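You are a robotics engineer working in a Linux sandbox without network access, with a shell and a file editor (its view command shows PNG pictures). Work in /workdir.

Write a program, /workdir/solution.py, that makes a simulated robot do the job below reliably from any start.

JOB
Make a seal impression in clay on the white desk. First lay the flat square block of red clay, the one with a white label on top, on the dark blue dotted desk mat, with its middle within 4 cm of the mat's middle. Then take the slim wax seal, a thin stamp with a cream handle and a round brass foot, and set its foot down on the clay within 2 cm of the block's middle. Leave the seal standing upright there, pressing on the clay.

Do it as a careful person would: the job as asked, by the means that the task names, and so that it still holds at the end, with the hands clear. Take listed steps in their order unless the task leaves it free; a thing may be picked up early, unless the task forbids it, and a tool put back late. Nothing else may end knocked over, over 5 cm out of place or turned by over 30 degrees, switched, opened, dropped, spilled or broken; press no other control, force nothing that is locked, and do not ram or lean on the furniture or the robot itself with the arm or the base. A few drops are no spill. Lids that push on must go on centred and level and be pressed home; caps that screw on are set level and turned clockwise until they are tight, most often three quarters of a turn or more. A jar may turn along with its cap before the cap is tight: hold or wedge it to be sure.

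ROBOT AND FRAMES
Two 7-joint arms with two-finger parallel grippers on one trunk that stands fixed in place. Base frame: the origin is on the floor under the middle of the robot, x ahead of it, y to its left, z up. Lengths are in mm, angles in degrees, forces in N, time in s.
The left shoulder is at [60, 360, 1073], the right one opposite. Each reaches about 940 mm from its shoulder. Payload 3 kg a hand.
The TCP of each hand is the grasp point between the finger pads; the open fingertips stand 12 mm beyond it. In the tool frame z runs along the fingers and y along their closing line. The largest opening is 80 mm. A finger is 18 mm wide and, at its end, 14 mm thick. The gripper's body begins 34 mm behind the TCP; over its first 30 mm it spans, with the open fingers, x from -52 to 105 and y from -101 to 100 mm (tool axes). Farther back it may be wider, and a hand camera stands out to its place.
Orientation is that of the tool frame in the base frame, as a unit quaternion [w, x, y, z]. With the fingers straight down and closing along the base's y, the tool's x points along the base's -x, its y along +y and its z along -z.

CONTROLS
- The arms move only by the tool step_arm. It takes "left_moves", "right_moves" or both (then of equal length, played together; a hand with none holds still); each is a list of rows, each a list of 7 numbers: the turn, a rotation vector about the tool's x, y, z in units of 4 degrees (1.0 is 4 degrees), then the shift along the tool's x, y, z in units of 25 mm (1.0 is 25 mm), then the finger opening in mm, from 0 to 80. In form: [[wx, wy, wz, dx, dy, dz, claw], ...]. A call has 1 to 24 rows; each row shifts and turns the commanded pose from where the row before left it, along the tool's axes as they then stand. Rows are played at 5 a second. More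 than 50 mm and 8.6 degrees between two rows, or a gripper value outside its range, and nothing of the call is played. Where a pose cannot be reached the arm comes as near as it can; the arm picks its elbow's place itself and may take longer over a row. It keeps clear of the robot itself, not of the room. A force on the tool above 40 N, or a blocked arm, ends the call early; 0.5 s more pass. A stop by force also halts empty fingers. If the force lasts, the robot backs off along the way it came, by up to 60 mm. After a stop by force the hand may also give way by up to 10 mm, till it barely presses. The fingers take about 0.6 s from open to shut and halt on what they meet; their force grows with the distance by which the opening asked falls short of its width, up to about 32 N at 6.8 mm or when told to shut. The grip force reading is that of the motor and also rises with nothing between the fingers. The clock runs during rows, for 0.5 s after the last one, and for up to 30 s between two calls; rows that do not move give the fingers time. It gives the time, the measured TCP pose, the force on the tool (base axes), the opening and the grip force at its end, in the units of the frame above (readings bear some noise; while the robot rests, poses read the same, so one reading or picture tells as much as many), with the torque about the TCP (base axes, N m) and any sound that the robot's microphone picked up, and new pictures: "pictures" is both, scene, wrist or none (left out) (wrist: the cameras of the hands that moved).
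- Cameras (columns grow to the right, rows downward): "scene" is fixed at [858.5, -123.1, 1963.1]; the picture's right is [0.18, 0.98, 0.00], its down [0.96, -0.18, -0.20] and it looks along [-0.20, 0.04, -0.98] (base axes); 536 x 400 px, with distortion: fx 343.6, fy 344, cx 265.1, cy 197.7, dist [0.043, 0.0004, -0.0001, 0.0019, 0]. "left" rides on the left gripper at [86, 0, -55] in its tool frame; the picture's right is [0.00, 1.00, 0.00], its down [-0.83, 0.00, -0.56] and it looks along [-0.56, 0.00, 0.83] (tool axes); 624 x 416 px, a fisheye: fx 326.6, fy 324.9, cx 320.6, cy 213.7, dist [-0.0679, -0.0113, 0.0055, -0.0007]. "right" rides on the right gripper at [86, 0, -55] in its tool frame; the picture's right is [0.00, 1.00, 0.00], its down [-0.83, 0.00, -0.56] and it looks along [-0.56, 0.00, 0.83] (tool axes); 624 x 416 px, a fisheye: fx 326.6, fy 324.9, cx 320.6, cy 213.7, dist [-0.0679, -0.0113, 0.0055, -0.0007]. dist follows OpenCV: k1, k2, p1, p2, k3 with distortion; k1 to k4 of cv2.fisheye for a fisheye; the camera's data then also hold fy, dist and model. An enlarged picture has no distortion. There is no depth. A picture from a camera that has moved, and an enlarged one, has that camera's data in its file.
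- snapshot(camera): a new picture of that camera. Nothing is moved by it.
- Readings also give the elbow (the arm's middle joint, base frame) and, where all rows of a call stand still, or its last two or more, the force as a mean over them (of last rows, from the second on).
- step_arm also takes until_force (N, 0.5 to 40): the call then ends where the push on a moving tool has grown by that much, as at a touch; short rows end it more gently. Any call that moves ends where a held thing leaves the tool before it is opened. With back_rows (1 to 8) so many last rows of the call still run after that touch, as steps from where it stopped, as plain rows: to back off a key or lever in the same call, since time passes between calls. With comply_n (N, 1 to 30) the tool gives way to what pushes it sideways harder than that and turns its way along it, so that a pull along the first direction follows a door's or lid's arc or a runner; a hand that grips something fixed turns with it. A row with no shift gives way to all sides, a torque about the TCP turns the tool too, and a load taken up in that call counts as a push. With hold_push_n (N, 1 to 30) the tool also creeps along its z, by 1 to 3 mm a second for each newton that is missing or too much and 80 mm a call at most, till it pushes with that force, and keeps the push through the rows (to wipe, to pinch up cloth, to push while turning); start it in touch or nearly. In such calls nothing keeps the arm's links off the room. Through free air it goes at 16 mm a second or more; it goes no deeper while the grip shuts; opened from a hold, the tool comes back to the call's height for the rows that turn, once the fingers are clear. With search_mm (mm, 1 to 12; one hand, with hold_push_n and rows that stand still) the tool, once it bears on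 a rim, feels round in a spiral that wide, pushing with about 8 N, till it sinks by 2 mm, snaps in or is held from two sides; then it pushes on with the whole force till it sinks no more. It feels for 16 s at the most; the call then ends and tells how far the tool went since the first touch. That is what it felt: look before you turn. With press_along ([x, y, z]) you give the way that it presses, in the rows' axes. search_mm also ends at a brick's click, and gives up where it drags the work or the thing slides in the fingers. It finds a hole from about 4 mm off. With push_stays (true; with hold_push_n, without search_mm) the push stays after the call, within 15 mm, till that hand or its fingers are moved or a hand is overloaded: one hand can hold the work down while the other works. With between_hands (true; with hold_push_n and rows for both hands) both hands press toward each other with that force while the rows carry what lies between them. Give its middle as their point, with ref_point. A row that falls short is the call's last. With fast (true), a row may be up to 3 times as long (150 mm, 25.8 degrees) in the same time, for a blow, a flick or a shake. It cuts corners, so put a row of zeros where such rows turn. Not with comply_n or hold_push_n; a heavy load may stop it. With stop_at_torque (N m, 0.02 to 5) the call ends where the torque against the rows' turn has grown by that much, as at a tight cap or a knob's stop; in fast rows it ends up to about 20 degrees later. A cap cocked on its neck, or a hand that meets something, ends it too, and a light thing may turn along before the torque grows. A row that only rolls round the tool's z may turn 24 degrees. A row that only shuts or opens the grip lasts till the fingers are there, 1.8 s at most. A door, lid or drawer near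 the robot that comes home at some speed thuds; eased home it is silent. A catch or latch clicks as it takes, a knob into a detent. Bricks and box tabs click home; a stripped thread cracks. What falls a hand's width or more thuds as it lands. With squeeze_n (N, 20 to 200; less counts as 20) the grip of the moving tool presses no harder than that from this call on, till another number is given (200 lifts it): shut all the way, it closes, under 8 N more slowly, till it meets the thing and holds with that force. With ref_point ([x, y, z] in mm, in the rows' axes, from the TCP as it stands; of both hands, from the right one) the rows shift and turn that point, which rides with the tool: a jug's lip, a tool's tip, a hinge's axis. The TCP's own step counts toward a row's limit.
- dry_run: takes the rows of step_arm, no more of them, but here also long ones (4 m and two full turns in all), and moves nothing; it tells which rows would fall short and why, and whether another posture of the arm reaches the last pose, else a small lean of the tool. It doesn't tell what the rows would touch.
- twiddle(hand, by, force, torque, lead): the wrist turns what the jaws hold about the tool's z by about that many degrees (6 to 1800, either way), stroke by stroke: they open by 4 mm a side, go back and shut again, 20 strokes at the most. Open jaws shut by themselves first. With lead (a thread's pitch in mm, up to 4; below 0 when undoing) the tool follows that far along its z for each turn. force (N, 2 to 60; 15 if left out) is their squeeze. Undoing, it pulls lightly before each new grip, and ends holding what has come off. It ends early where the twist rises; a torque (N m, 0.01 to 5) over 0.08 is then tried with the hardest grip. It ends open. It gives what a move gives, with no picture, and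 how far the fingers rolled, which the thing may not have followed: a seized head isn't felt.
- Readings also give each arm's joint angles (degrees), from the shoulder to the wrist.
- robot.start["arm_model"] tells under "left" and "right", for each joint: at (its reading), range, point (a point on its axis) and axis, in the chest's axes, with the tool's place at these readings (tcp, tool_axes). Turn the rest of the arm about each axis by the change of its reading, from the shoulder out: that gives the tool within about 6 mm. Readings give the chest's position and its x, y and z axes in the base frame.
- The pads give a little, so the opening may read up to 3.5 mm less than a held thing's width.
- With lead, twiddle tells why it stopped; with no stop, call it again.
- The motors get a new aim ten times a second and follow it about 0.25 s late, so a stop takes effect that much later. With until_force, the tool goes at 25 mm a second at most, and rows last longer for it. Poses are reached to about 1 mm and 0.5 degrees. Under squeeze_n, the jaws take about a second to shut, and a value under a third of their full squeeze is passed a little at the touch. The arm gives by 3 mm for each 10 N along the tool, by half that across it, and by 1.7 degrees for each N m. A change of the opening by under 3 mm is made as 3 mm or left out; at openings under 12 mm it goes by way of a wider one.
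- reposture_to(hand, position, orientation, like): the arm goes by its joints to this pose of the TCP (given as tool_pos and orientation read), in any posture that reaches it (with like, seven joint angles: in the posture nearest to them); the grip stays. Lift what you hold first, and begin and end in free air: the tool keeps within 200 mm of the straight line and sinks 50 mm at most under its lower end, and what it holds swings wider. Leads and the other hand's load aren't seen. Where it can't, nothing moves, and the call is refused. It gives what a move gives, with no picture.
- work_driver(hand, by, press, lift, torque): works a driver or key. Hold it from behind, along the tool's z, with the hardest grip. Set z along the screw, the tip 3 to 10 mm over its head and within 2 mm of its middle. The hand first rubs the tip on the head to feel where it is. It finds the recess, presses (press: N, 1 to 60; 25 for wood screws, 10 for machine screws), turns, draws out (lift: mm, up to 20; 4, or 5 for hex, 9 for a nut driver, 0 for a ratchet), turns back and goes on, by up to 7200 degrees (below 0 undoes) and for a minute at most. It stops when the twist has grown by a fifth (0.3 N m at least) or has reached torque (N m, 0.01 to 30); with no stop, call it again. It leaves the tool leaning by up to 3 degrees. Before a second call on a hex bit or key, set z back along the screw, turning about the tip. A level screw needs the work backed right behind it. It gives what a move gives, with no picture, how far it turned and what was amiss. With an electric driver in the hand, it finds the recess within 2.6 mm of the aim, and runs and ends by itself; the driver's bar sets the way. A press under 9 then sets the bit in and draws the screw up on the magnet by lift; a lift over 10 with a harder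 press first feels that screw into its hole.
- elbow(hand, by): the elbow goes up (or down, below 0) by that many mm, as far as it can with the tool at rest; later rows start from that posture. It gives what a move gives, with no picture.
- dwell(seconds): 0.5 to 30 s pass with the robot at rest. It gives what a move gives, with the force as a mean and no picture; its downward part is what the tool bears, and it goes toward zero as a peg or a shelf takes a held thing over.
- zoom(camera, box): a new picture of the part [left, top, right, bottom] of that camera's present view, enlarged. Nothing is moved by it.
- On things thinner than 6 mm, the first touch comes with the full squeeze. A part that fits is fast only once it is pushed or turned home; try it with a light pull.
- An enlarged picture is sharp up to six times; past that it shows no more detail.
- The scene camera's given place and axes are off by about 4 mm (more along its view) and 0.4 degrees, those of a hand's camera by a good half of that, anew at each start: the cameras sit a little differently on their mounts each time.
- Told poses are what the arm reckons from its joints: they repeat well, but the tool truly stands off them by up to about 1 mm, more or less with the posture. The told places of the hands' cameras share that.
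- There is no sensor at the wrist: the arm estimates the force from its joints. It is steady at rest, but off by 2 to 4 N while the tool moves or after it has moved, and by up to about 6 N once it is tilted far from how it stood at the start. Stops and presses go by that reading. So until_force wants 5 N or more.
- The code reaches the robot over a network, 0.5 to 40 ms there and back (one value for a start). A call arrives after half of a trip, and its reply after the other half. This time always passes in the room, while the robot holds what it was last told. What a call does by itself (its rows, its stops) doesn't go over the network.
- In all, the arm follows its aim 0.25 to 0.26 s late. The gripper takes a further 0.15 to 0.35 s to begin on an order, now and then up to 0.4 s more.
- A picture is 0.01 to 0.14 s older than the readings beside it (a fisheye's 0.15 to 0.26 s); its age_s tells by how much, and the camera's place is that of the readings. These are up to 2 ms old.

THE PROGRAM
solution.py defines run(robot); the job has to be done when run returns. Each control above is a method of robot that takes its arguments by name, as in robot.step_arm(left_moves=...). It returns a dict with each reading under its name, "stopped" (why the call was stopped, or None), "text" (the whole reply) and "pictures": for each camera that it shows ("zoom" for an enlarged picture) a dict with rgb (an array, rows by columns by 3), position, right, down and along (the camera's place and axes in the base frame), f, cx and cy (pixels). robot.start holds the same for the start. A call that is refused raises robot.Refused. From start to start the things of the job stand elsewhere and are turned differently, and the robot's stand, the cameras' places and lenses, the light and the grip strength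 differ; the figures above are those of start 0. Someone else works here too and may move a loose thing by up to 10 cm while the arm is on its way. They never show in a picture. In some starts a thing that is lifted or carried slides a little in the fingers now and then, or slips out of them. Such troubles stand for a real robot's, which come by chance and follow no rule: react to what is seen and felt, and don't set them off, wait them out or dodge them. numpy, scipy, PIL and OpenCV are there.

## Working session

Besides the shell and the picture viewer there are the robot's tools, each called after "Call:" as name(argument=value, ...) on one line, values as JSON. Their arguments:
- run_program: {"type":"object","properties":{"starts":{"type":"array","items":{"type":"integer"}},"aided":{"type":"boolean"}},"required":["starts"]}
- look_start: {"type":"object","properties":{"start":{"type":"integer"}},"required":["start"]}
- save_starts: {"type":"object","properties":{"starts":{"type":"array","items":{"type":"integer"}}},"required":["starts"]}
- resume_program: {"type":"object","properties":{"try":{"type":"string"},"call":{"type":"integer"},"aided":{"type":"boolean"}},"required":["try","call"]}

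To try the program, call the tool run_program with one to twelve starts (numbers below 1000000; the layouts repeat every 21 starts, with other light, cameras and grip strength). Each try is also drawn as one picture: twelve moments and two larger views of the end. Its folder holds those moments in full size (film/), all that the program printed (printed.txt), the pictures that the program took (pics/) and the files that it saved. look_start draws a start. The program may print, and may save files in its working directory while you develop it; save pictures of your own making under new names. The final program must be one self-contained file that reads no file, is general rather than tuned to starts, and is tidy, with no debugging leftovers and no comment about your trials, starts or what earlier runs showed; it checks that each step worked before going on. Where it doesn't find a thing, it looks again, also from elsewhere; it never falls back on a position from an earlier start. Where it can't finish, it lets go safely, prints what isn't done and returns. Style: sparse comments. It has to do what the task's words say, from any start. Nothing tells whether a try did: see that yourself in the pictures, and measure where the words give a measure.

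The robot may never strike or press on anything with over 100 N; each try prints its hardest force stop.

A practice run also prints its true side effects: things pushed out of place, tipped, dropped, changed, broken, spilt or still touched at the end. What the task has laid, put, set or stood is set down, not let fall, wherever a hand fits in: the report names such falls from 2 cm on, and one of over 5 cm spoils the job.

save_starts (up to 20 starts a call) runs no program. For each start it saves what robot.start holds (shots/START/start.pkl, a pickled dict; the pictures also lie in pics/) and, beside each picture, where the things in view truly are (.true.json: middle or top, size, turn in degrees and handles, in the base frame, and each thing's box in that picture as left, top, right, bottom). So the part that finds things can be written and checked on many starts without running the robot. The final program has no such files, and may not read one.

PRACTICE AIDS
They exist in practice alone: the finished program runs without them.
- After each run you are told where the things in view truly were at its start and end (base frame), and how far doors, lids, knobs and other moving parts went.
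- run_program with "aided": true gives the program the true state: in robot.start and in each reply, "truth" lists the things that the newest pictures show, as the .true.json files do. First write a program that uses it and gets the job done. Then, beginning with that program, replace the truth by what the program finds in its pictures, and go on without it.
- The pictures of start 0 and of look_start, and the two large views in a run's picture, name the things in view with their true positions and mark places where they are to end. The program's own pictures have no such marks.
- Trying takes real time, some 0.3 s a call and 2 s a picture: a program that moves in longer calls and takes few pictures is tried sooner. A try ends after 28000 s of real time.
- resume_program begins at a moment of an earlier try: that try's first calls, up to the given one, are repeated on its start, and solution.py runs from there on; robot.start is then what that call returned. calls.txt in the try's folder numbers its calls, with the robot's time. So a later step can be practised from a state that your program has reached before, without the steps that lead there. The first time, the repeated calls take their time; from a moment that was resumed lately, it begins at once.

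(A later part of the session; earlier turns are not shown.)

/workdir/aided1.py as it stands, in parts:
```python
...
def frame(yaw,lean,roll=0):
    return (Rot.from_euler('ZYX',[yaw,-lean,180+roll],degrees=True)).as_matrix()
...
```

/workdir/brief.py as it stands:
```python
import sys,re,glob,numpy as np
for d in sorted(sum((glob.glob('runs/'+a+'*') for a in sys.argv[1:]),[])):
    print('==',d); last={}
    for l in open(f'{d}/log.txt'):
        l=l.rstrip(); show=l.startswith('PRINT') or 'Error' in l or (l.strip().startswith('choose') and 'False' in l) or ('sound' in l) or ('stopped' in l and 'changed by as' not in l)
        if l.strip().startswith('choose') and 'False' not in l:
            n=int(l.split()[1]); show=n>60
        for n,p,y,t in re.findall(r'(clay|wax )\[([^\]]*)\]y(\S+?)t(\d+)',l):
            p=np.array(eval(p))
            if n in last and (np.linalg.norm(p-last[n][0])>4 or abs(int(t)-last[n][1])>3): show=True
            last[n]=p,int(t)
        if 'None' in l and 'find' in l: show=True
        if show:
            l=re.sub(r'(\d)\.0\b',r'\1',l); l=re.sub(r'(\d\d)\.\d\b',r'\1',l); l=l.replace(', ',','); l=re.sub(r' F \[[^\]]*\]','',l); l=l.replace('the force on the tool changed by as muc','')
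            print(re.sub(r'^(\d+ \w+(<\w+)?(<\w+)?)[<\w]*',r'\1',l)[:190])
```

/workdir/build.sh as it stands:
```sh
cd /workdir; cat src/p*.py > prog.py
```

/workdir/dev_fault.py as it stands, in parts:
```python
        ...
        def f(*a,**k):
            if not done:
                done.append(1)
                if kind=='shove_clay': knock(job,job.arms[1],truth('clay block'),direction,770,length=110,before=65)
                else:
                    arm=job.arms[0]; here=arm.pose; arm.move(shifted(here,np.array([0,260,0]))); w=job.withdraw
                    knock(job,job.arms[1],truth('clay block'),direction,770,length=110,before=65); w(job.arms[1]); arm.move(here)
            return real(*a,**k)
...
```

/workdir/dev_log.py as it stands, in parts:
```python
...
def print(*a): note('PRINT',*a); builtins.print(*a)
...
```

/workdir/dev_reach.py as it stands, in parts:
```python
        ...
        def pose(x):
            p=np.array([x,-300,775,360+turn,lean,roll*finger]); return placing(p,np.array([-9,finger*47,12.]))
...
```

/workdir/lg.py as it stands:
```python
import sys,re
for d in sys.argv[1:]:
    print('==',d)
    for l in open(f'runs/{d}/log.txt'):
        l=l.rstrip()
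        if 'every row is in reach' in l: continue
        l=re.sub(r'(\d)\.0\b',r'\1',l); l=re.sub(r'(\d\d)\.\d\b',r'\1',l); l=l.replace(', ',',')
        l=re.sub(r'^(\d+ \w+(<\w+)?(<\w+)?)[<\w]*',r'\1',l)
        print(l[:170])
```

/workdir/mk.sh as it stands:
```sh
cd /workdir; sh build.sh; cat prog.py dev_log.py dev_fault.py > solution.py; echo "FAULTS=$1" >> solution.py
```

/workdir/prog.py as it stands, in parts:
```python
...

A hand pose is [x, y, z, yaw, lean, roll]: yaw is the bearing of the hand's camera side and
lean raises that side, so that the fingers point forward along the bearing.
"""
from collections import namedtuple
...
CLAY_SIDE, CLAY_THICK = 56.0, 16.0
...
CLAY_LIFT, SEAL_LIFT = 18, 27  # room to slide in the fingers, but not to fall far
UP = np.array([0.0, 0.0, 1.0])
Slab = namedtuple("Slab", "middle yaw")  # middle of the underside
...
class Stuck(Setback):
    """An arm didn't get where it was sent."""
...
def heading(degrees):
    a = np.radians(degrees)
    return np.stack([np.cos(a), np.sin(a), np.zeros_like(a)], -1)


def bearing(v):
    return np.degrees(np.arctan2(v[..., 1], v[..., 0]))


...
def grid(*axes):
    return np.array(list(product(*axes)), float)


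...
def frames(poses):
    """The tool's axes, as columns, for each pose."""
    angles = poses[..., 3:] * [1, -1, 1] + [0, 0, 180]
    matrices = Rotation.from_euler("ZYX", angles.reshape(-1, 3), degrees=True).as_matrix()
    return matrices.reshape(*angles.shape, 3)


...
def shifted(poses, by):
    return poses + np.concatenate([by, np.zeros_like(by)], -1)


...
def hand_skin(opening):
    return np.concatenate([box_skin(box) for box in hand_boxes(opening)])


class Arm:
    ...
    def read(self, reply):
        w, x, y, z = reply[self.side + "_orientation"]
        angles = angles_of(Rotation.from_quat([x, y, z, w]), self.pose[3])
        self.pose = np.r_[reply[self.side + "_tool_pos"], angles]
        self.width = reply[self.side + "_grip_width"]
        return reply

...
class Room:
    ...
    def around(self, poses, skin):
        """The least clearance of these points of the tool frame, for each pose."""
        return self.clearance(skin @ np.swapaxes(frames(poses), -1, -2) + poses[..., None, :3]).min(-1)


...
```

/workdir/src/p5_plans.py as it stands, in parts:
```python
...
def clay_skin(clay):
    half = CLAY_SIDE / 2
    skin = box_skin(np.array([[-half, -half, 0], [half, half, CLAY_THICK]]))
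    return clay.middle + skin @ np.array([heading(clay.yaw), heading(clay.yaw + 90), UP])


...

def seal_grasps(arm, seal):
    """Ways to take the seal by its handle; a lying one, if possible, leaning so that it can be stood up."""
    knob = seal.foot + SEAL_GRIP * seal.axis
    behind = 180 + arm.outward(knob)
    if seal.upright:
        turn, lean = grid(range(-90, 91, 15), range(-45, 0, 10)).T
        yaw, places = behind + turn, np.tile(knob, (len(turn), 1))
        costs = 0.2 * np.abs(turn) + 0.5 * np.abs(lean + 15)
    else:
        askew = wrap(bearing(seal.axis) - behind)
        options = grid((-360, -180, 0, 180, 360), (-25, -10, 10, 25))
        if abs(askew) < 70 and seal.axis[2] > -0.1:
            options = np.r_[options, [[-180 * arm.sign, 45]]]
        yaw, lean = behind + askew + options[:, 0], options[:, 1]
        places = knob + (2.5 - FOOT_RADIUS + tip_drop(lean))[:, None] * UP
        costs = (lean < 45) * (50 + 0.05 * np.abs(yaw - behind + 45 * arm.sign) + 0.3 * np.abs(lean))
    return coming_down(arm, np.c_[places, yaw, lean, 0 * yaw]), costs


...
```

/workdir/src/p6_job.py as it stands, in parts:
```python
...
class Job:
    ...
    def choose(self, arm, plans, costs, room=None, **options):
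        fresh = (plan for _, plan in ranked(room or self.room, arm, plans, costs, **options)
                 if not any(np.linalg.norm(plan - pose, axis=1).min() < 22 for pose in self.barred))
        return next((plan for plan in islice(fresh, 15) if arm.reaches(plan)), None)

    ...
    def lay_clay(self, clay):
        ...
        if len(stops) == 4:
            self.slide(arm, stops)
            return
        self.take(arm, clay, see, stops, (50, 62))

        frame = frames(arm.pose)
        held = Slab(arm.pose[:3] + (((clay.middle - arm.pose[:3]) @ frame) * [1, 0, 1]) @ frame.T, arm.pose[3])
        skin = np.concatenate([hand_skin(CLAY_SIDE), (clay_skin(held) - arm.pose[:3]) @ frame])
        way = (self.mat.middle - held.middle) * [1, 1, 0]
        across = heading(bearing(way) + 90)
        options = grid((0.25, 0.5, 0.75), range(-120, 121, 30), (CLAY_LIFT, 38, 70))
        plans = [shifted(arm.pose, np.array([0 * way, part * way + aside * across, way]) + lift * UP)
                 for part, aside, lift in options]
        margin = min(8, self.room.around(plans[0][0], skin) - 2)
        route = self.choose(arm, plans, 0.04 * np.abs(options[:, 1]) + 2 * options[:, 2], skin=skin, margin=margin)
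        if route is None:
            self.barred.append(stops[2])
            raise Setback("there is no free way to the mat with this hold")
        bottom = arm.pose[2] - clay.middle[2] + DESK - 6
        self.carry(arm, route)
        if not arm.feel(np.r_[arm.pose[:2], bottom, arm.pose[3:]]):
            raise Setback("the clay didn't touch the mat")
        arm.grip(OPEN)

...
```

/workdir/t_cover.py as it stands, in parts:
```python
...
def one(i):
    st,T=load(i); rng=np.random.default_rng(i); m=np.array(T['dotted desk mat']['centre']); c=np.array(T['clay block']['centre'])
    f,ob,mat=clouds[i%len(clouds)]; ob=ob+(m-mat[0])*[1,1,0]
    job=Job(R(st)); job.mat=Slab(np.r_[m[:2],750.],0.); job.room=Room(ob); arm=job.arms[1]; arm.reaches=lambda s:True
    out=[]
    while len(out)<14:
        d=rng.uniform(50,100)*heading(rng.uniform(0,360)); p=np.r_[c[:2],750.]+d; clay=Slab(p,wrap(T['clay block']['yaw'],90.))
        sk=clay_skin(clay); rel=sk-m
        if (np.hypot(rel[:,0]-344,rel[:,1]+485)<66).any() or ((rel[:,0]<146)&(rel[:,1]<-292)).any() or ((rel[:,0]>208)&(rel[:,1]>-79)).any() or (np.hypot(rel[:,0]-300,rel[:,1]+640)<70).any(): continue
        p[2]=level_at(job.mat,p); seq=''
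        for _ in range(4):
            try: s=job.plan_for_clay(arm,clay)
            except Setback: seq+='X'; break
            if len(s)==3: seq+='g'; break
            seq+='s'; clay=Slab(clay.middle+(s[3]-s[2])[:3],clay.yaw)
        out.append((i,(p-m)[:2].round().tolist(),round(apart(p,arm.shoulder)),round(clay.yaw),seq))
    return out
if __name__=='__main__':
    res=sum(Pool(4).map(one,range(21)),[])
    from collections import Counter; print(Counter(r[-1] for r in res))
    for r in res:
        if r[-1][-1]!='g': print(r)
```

```bash
cd /workdir; python brief.py 026 | grep -v "find_seal None\|choose 65\|choose 81\|choose 693 (\|find_clay None" | cut -c1-150; python lg.py 026_start268 | tail -32 | cut -c1-150
```

```text
== runs/026_start224
25 move<carry<lay_clay 49 r [692,-74,784] [17,17,-0.1] w 55  clay[689,-75,768]y18.0t7 wax [599,313,790]y54.0t0
28 grip<lay_clay 53 r [692,-74,780] [17,17,0] w 80  clay[690,-75,761]y18.0t0 wax [599,313,790]y54.0t0
50 move<carry<carry_seal 85 l [693,-75,860] [145,-15,-0.5] w 20  clay[690,-75,761]y18.0t0 wax [692,-73,836]y25.0t2
52 move<carry<press 87 l [689,-77,861] [145,-15,-0.4] w 20  clay[690,-75,761]y18.0t0 wax [688,-75,837]y25.0t2
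53 move<feel<press 89 l [690,-77,833] [145,-15,-0.5] w 20 stopped in row 8 (left hand): h clay[690,-75,761]y18.0t0 wax [688,-75,809]y25.0t1
PRINT Done: the seal stands on the clay.
== runs/026_start268
25 move<carry<lay_clay 45 r [842,-371,786] [306,25,0] w 28 stopped in row 5 (right hand): the held thing left the tool; the comma clay[879,-402,758]y-
PRINT Setback: the thing slipped out of the fingers
40 grip<take<lay_clay 67 r [882,-398,768] [307,22,-0.1] w 55  clay[883,-399,758]y-53.0t0 wax [641,261,790]y149.0t0
42 move<carry<lay_clay 72 r [636,-122,785] [307,22,0.3] w 55  clay[637,-123,776]y-53.0t0 wax [641,261,790]y149.0t0
43 move<feel<lay_clay 73 r [636,-122,771] [307,22,0.1] w 55 stopped in row 5 (right hand):  clay[637,-123,761]y-53.0t0 wax [641,261,790]y149.0t0
67 move<carry<carry_seal 108 l [637,-117,858] [140,-15,0.1] w 22  clay[637,-123,761]y-53.0t0 wax [639,-116,828]y115.0t4
69 move<carry<press 110 l [640,-131,859] [140,-15,0.1] w 22  clay[637,-123,761]y-53.0t0 wax [642,-129,829]y115.0t4
70 move<feel<press 112 l [640,-131,839] [140,-15,0.1] w 22 stopped in row 6 (left hand): h clay[637,-123,761]y-53.0t0 wax [642,-129,810]y115.0t4
75 grip<press<move_seal 117 l [640,-131,839] [140,-14,0.1] w 79  clay[637,-123,761]y-53.0t0 wax [643,-127,809]y115.0t0
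PRINT Done: the seal stands on the clay.
== runs/026_start412
25 move<carry<lay_clay 48 r [628,-68,807] [343,22,0.5] w 55  clay[629,-69,797]y73.0t0 wax [798,401,790]y-142.0t0
26 move<carry<lay_clay 49 r [634,-29,806] [343,22,0.4] w 55  clay[635,-29,796]y73.0t0 wax [798,401,790]y-142.0t0
27 move<feel<lay_clay 51 r [634,-28,771] [343,22,0.5] w 55 stopped in row 9 (right hand):  clay[636,-29,761]y73.0t0 wax [798,401,790]y-142.0t0
51 move<carry<carry_seal 86 l [641,-8.3,858] [146,-15,0.3] w 21  clay[635,-28,761]y73.0t0 wax [644,-9,830]y-178.0t9
52 move<carry<carry_seal 87 l [634,-26,858] [146,-15,0.3] w 21  clay[635,-28,761]y73.0t0 wax [637,-28,830]y-178.0t9
55 move<feel<press 91 l [634,-27,839] [145,-15,0.2] w 20 stopped in row 7 (left hand): h clay[636,-28,761]y73.0t0 wax [636,-29,810]y-178.0t8
58 move<carry<press 95 l [638,-31,850] [145,-3.1,-0.5] w 20  clay[636,-29,761]y73.0t0 wax [635,-29,823]y-179.0t4
59 move<feel<press 96 l [638,-32,838] [145,-2.9,-0.6] w 20 stopped in row 5 (left hand): h clay[636,-29,761]y73.0t0 wax [635,-29,810]y-179.0t4
PRINT Done: the seal stands on the clay.
== runs/026_start445
25 move<carry<lay_clay 45 r [789,-318,784] [24,9.8,-0.3] w 19 stopped in row 5 (right hand): the held thing left the tool; the comma clay[826,-359,758
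PRINT Setback: the thing slipped out of the fingers
42 move<carry<lay_clay 70 r [696,-206,785] [24,9.9,-0.5] w 11 stopped in row 11 (right hand): the held thing left the tool; the comm clay[731,-247,761
PRINT Setback: the thing slipped out of the fingers
59 move<carry<lay_clay 93 r [633,-69,789] [24,22,-0] w 55  clay[635,-70,779]y114.0t0 wax [542,354,790]y-12.0t0
60 move<feel<lay_clay 95 r [632,-68,771] [24,22,-0] w 55 stopped in row 6 (right hand):  clay[634,-69,761]y114.0t0 wax [542,354,790]y-12.0t0
84 move<carry<carry_seal 128 l [630,-64,857] [143,-14,-0.1] w 20  clay[635,-69,761]y114.0t0 wax [628,-64,835]y-48.0t1
86 move<carry<press 130 l [638,-69,857] [143,-14,0] w 20  clay[635,-69,761]y114.0t0 wax [636,-69,835]y-48.0t1
87 move<feel<press 132 l [638,-69,832] [143,-15,-0.1] w 20 stopped in row 8 (left hand): h clay[635,-69,761]y114.0t0 wax [637,-69,809]y-48.0t0
PRINT Done: the seal stands on the clay.
== runs/026_start470
25 move<carry<lay_clay 48 r [639,-128,785] [304,38,0.2] w 55  clay[640,-130,776]y122.0t0 wax [606,296,790]y-79.0t0
26 move<feel<lay_clay 50 r [639,-128,770] [304,38,0.2] w 55 stopped in row 5 (right hand):  clay[640,-130,761]y123.0t0 wax [606,296,790]y-79.0t0
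50 move<carry<carry_seal 83 l [642,-131,862] [139,-15,-0.3] w 20  clay[640,-130,761]y123.0t0 wax [642,-132,838]y-112.0t1
53 move<feel<press 87 l [641,-129,833] [139,-15,-0.3] w 20 stopped in row 8 (left hand): h clay[640,-130,761]y123.0t0 wax [641,-130,809]y-112.0t1
PRINT Done: the seal stands on the clay.
59 move<travel<close_in 93 l [585,272,914] [170,-15,-0.1] F [0.9,-0.9,-0.3] w 79  clay[637,-123,761]y-53.0t0 wax [641,261,790]y149.0t0
60 move<close_in<move_seal 94 l [629,263,851] [170,-14,-0] F [-0.4,0.3,1.2] w 79  clay[637,-123,761]y-53.0t0 wax [641,261,790]y149.0t0
61 look<close_in<move_seal 95 l [629,263,851] [170,-14,-0] F [0.1,-0.3,1.6] w 79  clay[637,-123,761]y-53.0t0 wax [641,261,790]y149.0t0
    find_seal [[639,262,750],[0,0,1]] 0.2
62 move<take<move_seal 97 l [629,263,852] [170,-14,-0] F [0.8,-0.1,1.5] w 79  clay[637,-123,761]y-53.0t0 wax [641,261,790]y149.0t0
63 move<feel<take 99 l [640,262,814] [170,-15,0.3] F [0.9,0.5,2.5] w 79  clay[637,-123,761]y-53.0t0 wax [641,261,790]y149.0t0
64 look<take<move_seal 100 l [640,262,814] [170,-15,0.3] F [1.1,0.4,2.4] w 79  clay[637,-123,761]y-53.0t0 wax [641,261,790]y149.0t0
    find_seal [[639,262,750],[0,0,1]] 0.2
65 grip<take<move_seal 103 l [640,262,814] [170,-15,0.3] F [0.9,0.4,2.4] w 21  clay[637,-123,761]y-53.0t0 wax [641,261,790]y149.0t1
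    choose 7 ([639,220,841,164,-15,0.3],[636,-117,817,140,-15,0.3],138) 0.3
67 move<carry<carry_seal 108 l [637,-117,858] [140,-15,0.1] F [0.7,1.1,0.5] w 22  clay[637,-123,761]y-53.0t0 wax [639,-116,828]y115.0t4
68 look<press<move_seal 109 l [636,-117,858] [140,-15,0.2] F [0.7,0.8,0.4] w 22  clay[637,-123,761]y-53.0t0 wax [638,-116,828]y115.0t4
    find_clay [[636,-122,753],38] 0
    find_held_seal [[633,-108,793],[0.1,-0.1,1]] 0
69 move<carry<press 110 l [640,-131,859] [140,-15,0.1] F [0,1.9,0.5] w 22  clay[637,-123,761]y-53.0t0 wax [642,-129,829]y115.0t4
70 move<feel<press 112 l [640,-131,839] [140,-15,0.1] F [1,0.8,2.4] w 22 stopped in row 6 (left hand): the force on the tool changed by as much clay[6
71 move<feel<press 113 l [640,-131,839] [140,-15,0.2] F [1.6,1.2,2] w 22 stopped in row 3 (left hand): the force on the tool changed by as much clay[6
72 look<press<move_seal 114 l [640,-130,839] [140,-15,0.2] F [1.9,1,1.1] w 22  clay[637,-123,761]y-53.0t0 wax [642,-129,810]y115.0t4
    find_clay [[636,-122,753],38] 0.1
    find_held_seal [[642,-124,769],[-0,-0.1,1]] 0
73 move<press<move_seal 115 l [640,-131,839] [140,-15,0.1] F [1,1.9,5.8] w 22  clay[637,-123,761]y-53.0t0 wax [642,-129,810]y115.0t4
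74 move<press<move_seal 116 l [640,-131,839] [140,-15,0.1] F [1.7,1.2,3.6] w 22  clay[637,-123,761]y-53.0t0 wax [642,-129,810]y115.0t4
75 grip<press<move_seal 117 l [640,-131,839] [140,-14,0.1] F [0.1,1.2,1] w 79  clay[637,-123,761]y-53.0t0 wax [643,-127,809]y115.0t0
76 move<withdraw 119 l [640,-131,880] [140,-14,0.1] F [0,0.9,-0.7] w 79  clay[637,-123,761]y-53.0t0 wax [643,-127,809]y115.0t0
77 move<travel<withdraw 124 l [458,379,989] [140,-0.1,0.1] F [0.1,-0.1,1.4] w 79  clay[637,-123,761]y-53.0t0 wax [643,-127,809]y115.0t0
78 locate_mat snapshot clay[637,-123,761]y-53.0t0 wax [643,-127,809]y115.0t0
    find_mat [[635,-122,750],0] 0.2
    find_clay [[636,-117,753],38] 0.3
79 views<search zoom clay[637,-123,761]y-53.0t0 wax [643,-127,809]y115.0t0
    find_clay [[636,-116,753],37] 0
    find_seal [[642,-120,769],[0,0,1]] 0.2
PRINT Done: the seal stands on the clay.
```

```bash
cd /workdir; python - <<'E'
def sub(p,a,b,n=1):
    s=open(p).read(); assert s.count(a)==n,(p,a,s.count(a)); open(p,'w').write(s.replace(a,b))
J='src/p6_job.py'
s=open(J).read()
a=s.index("        way = (self.mat.middle - held.middle)"); b=s.index("        if route is None:\n            self.barred.append(stops[2])")
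s=s[:a]+"""        plans, costs = clay_routes(arm, (self.mat.middle - held.middle) * [1, 1, 0])
        margin = min(8, self.room.around(plans[0][0], skin) - 2)
        route = self.choose(arm, plans, costs, skin=skin, margin=margin)
"""+s[b:]
open(J,'w').write(s)
sub('src/p5_plans.py',"def seal_grasps(",'''def clay_routes(arm, way):
    """Ways to lift the held block and carry it this far, straight or with a bend."""
    options = grid((0.25, 0.5, 0.75), range(-120, 121, 30), (CLAY_LIFT, 32, 46))
    across = heading(bearing(way) + 90)
    routes = [shifted(arm.pose, np.array([0 * way, part * way + aside * across, way]) + lift * UP)
              for part, aside, lift in options]
    return routes, 0.04 * np.abs(options[:, 1]) + 2 * options[:, 2]


def seal_grasps(''')
s=open('t_cover.py').read()
s=s.replace("if len(s)==3: seq+='g'; break","""if len(s)==3:
                keep=arm.pose; arm.pose=s[2]; frame=frames(arm.pose); held=Slab(clay.middle,arm.pose[3])
                skin = np.concatenate([hand_skin(CLAY_SIDE), (clay_skin(held) - arm.pose[:3]) @ frame])
                plans,costs=clay_routes(arm,(job.mat.middle-held.middle)*[1,1,0]); margin = min(8, job.room.around(plans[0][0], skin) - 2)
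                r=job.choose(arm,plans,costs,skin=skin,margin=margin); z=arm.pose[2]; arm.pose=keep
                seq+='g'+('X' if r is None else str(round(r[0][2]-z))); break""").replace("if r[-1][-1]!='g': print(r)","if r[-1][-1]=='X': print(r)")
open('t_cover.py','w').write(s)
E
sh build.sh; time python t_cover.py
```

```text
Counter({'g18': 231, 'sg18': 55, 'X': 5, 'g32': 3})
(3, [377.0, -321.0], 950, 9, 'X')
(5, [376.0, -233.0], 949, 5, 'X')
(13, [369.0, -347.0], 942, -17, 'X')
(18, [390.0, -332.0], 964, 39, 'X')
(18, [383.0, -343.0], 958, 39, 'X')
real	0m52.982s
user	1m25.594s
sys	0m3.990s
```

```bash
cd /workdir; cat >> dev_fault.py <<'E'
    if kind=='blind':
        for n in direction:
            def wrapf(f): return lambda view,*a,**k: f(view,*a,**k) if view.fisheye else None
            globals()[n]=wrapf(globals()[n])
    if kind=='unwind':
        real=job.travel
        def travel(arm,goal):
            if abs(goal[2]-990)<1 and arm.pose[2]<900 and arm.side not in done: done.append(arm.side); raise Stuck('x')
            return real(arm,goal)
        job.travel=travel
E
sh mk.sh "{816:('blind',['find_mat']),583:('blind',['find_mat','find_clay','find_seal']),825:('unwind',0)}"
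```

```text
(no output)
```

Call:
run_program(starts=[1,5,9], aided=true)

```text
start 1: the program ran to its end; ended at 110 s after 65 calls; force stops 0; side effects: none; picture: runs/027_start1/film.png
truly, at the start (base frame, mm): clay block middle [917.0, -340.0, 758.0], turned 90.0 degrees; dotted desk mat middle [683.0, -75.0, 751.0], turned 180.0 degrees; wax seal middle [816.0, 348.0, 790.0], turned -174.0 degrees; note pad middle [670.0, -460.0, 774.0], turned 171.0 degrees; order pad middle [690.0, -468.0, 766.0], turned -176.0 degrees; spiral sketchbook middle [685.0, -470.0, 756.0], turned 177.0 degrees; staple box middle [920.0, -70.0, 794.0], turned 180.0 degrees; binder clip middle [983.0, 111.0, 756.0], turned -157.0 degrees; binder clip middle [985.0, 81.0, 756.0], turned 158.0 degrees; stapler arm middle [983.0, -16.0, 792.0], turned to -0.0 degrees (shut 0.0, open 6.0)
truly, at the end (base frame, mm): clay block middle [685.0, -67.0, 761.0], turned 91.0 degrees; dotted desk mat middle [683.0, -75.0, 751.0], turned -180.0 degrees; wax seal middle [685.0, -67.0, 809.0], turned 151.0 degrees; note pad middle [670.0, -460.0, 774.0], turned 171.0 degrees; order pad middle [690.0, -468.0, 766.0], turned -176.0 degrees; spiral sketchbook middle [685.0, -470.0, 756.0], turned 177.0 degrees; spiral diary middle [680.0, -700.0, 775.0], turned 176.0 degrees; fineliner middle [689.0, -705.0, 791.0], turned -177.0 degrees
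truly, parts that move: stapler arm turns from 0 (shut) to 6 (open) degrees: -0 at the start, -0 to -0 on the way, -0 at the end; pen case lid turns from 0 (shut) to 110 (open) degrees: -0 at the start, -0 to -0 on the way, -0 at the end; clip case lid turns from 0 (shut) to 110 (open) degrees: -0 at the start, -0 to -0 on the way, -0 at the end
Done: the seal stands on the clay.

start 5: the program ran to its end; ended at 135 s after 97 calls; force stops 0; side effects: none; picture: runs/027_start5/film.png
truly, at the start (base frame, mm): clay block middle [923.0, -395.0, 758.0], turned -85.0 degrees; dotted desk mat middle [633.0, -125.0, 751.0], turned 180.0 degrees; wax seal middle [583.0, 262.0, 790.0], turned -9.0 degrees; painted stone middle [185.0, -972.0, 769.0], turned 180.0 degrees; pen case lid middle [640.0, -770.0, 805.0], turned to -0.0 degrees (shut 0.0, open 110.0); spiral diary middle [630.0, -750.0, 775.0], turned 176.0 degrees; fineliner middle [639.0, -755.0, 791.0], turned -177.0 degrees; fineliner middle [640.0, -770.0, 791.0], turned -177.0 degrees; pen case middle [640.0, -770.0, 793.0], turned -177.0 degrees; fineliner middle [640.0, -785.0, 791.0], turned -177.0 degrees; card folder middle [640.0, -750.0, 758.0], turned -178.0 degrees; sliding window middle [496.0, -1037.0, 1087.0], slid to 0.0 (shut 0.0, open 450.0); note pad middle [620.0, -510.0, 774.0], turned 171.0 degrees; spiral sketchbook middle [635.0, -520.0, 756.0], turned 177.0 degrees; order pad middle [640.0, -518.0, 766.0], turned -176.0 degrees
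truly, at the end (base frame, mm): clay block middle [637.0, -123.0, 761.0], turned -85.0 degrees; dotted desk mat middle [633.0, -125.0, 751.0], turned 180.0 degrees; wax seal middle [637.0, -123.0, 809.0], turned -38.0 degrees; note pad middle [620.0, -510.0, 774.0], turned 171.0 degrees; order pad middle [640.0, -518.0, 766.0], turned -176.0 degrees; spiral sketchbook middle [635.0, -520.0, 756.0], turned 177.0 degrees
truly, parts that move: pen case lid turns from 0 (shut) to 110 (open) degrees: -0 at the start, -0 to -0 on the way, -0 at the end; sliding window slides from 0 (shut) to 450 (open) mm: 0 at the start, 0 to 0 on the way, 0 at the end; stapler arm turns from 0 (shut) to 6 (open) degrees: -0 at the start, -0 to -0 on the way, -0 at the end; clip case lid turns from 0 (shut) to 110 (open) degrees: -0 at the start, -0 to -0 on the way, -0 at the end
Done: the seal stands on the clay.

start 9: the program ran to its end; ended at 102 s after 62 calls; force stops 0; side effects: none; picture: runs/027_start9/film.png
truly, at the start (base frame, mm): clay block middle [840.0, -388.0, 758.0], turned 109.0 degrees; dotted desk mat middle [633.0, -125.0, 751.0], turned 180.0 degrees; wax seal middle [825.0, 261.0, 790.0], turned 122.0 degrees; note pad middle [620.0, -510.0, 774.0], turned 171.0 degrees; order pad middle [640.0, -518.0, 766.0], turned -176.0 degrees; spiral sketchbook middle [635.0, -520.0, 756.0], turned 177.0 degrees
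truly, at the end (base frame, mm): clay block middle [635.0, -126.0, 761.0], turned 108.0 degrees; dotted desk mat middle [633.0, -125.0, 751.0], turned 180.0 degrees; wax seal middle [634.0, -125.0, 809.0], turned 90.0 degrees; note pad middle [620.0, -510.0, 774.0], turned 171.0 degrees; order pad middle [640.0, -518.0, 766.0], turned -176.0 degrees; spiral sketchbook middle [635.0, -520.0, 756.0], turned 177.0 degrees
truly, parts that move: pen case lid turns from 0 (shut) to 110 (open) degrees: -0 at the start, -0 to -0 on the way, -0 at the end; stapler arm turns from 0 (shut) to 6 (open) degrees: -0 at the start, -0 to -0 on the way, -0 at the end; clip case lid turns from 0 (shut) to 110 (open) degrees: -0 at the start, -0 to -0 on the way, -0 at the end
Done: the seal stands on the clay.
```

```bash
cd /workdir; grep -c reposture runs/027_start9/log.txt; sh build.sh; cp prog.py solution.py; wc -l solution.py; awk 'length>118{print FNR": "length}' solution.py; grep -n "#" solution.py; grep -n "truth\|open(\|pickle\|import " solution.py; sed -n 14,45p solution.py; python -c "import solution"
```

```text
2
1097 solution.py
20:HANDLE = np.array([[23, 6.5], [40, 6.2], [66, 11.0], [76, 9.0]])  # height, radius
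21:SEAL_GRIP = 64.0  # from the foot to the handle's thickest part
23:CLAY_LIFT, SEAL_LIFT = 18, 27  # room to slide in the fingers, but not to fall far
26:Slab = namedtuple("Slab", "middle yaw")  # middle of the underside
88:# ---------------------------------------------------------------- pictures
275:    shown = np.sort(fit.fun)[:-9]  # one corner may be hidden
310:    # The foot's side mirrors what it stands on, so its face counts for more.
379:# ---------------------------------------------------------------- arms
435:        self.camera_ahead = 180 - 180 * self.sign  # the yaw for it that the wrist can roll to
535:# ---------------------------------------------------------------- obstacles
591:    # Flat things show only their edges, so they are taken to go on behind them.
620:# ---------------------------------------------------------------- plans
726:# ---------------------------------------------------------------- the job
779:    # looking
864:    # moving
941:    # the clay
1008:    # the seal
6:from collections import namedtuple
7:from heapq import heappop, heappush
8:from itertools import chain, islice, product
10:import cv2
11:import numpy as np
12:from scipy import ndimage, optimize
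13:from scipy.spatial import cKDTree
14:from scipy.spatial.transform import Rotation
from scipy.spatial.transform import Rotation

DESK = 750.0
MAT_SIZE, MAT_THICK = np.array([294.0, 584.0]), 3.0
CLAY_SIDE, CLAY_THICK = 56.0, 16.0
FOOT_RADIUS, FOOT_THICK = 12.0, 8.0
HANDLE = np.array([[23, 6.5], [40, 6.2], [66, 11.0], [76, 9.0]])  # height, radius
SEAL_GRIP = 64.0  # from the foot to the handle's thickest part
OPEN, SQUEEZE = 80.0, 30
CLAY_LIFT, SEAL_LIFT = 18, 27  # room to slide in the fingers, but not to fall far
UP = np.array([0.0, 0.0, 1.0])

Slab = namedtuple("Slab", "middle yaw")  # middle of the underside


class Seal(namedtuple("Seal", "foot axis")):
    """The middle of the foot's face and the way from there to the handle."""

    @property
    def upright(self):
        return self.axis[2] > 0.9


class Setback(Exception):
    """A step went wrong; the job is taken up again from a fresh look."""


class Stuck(Setback):
    """An arm didn't get where it was sent."""


def unit(v):
```

```bash
cd /workdir; python - <<'E'
p='src/p1_head.py'; s=open(p).read()
s=s.replace('''A hand pose is [x, y, z, yaw, lean, roll]: yaw is the bearing of the hand's camera side and
lean raises that side, so that the fingers point forward along the bearing.
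''','''Lengths are in mm and angles in degrees, in the base frame. A hand pose is [x, y, z, yaw, lean, roll]:
yaw is the bearing of the hand's camera side and lean raises that side, so that the fingers point
forward along the bearing.
''')
open(p,'w').write(s)
E
sh build.sh; cp prog.py solution.py; head -8 solution.py
```

```text
"""Lay the clay block on the middle of the desk mat, then stand the wax seal on the clay.

Lengths are in mm and angles in degrees, in the base frame. A hand pose is [x, y, z, yaw, lean, roll]:
yaw is the bearing of the hand's camera side and lean raises that side, so that the fingers point
forward along the bearing.
"""
from collections import namedtuple
from heapq import heappop, heappush
```

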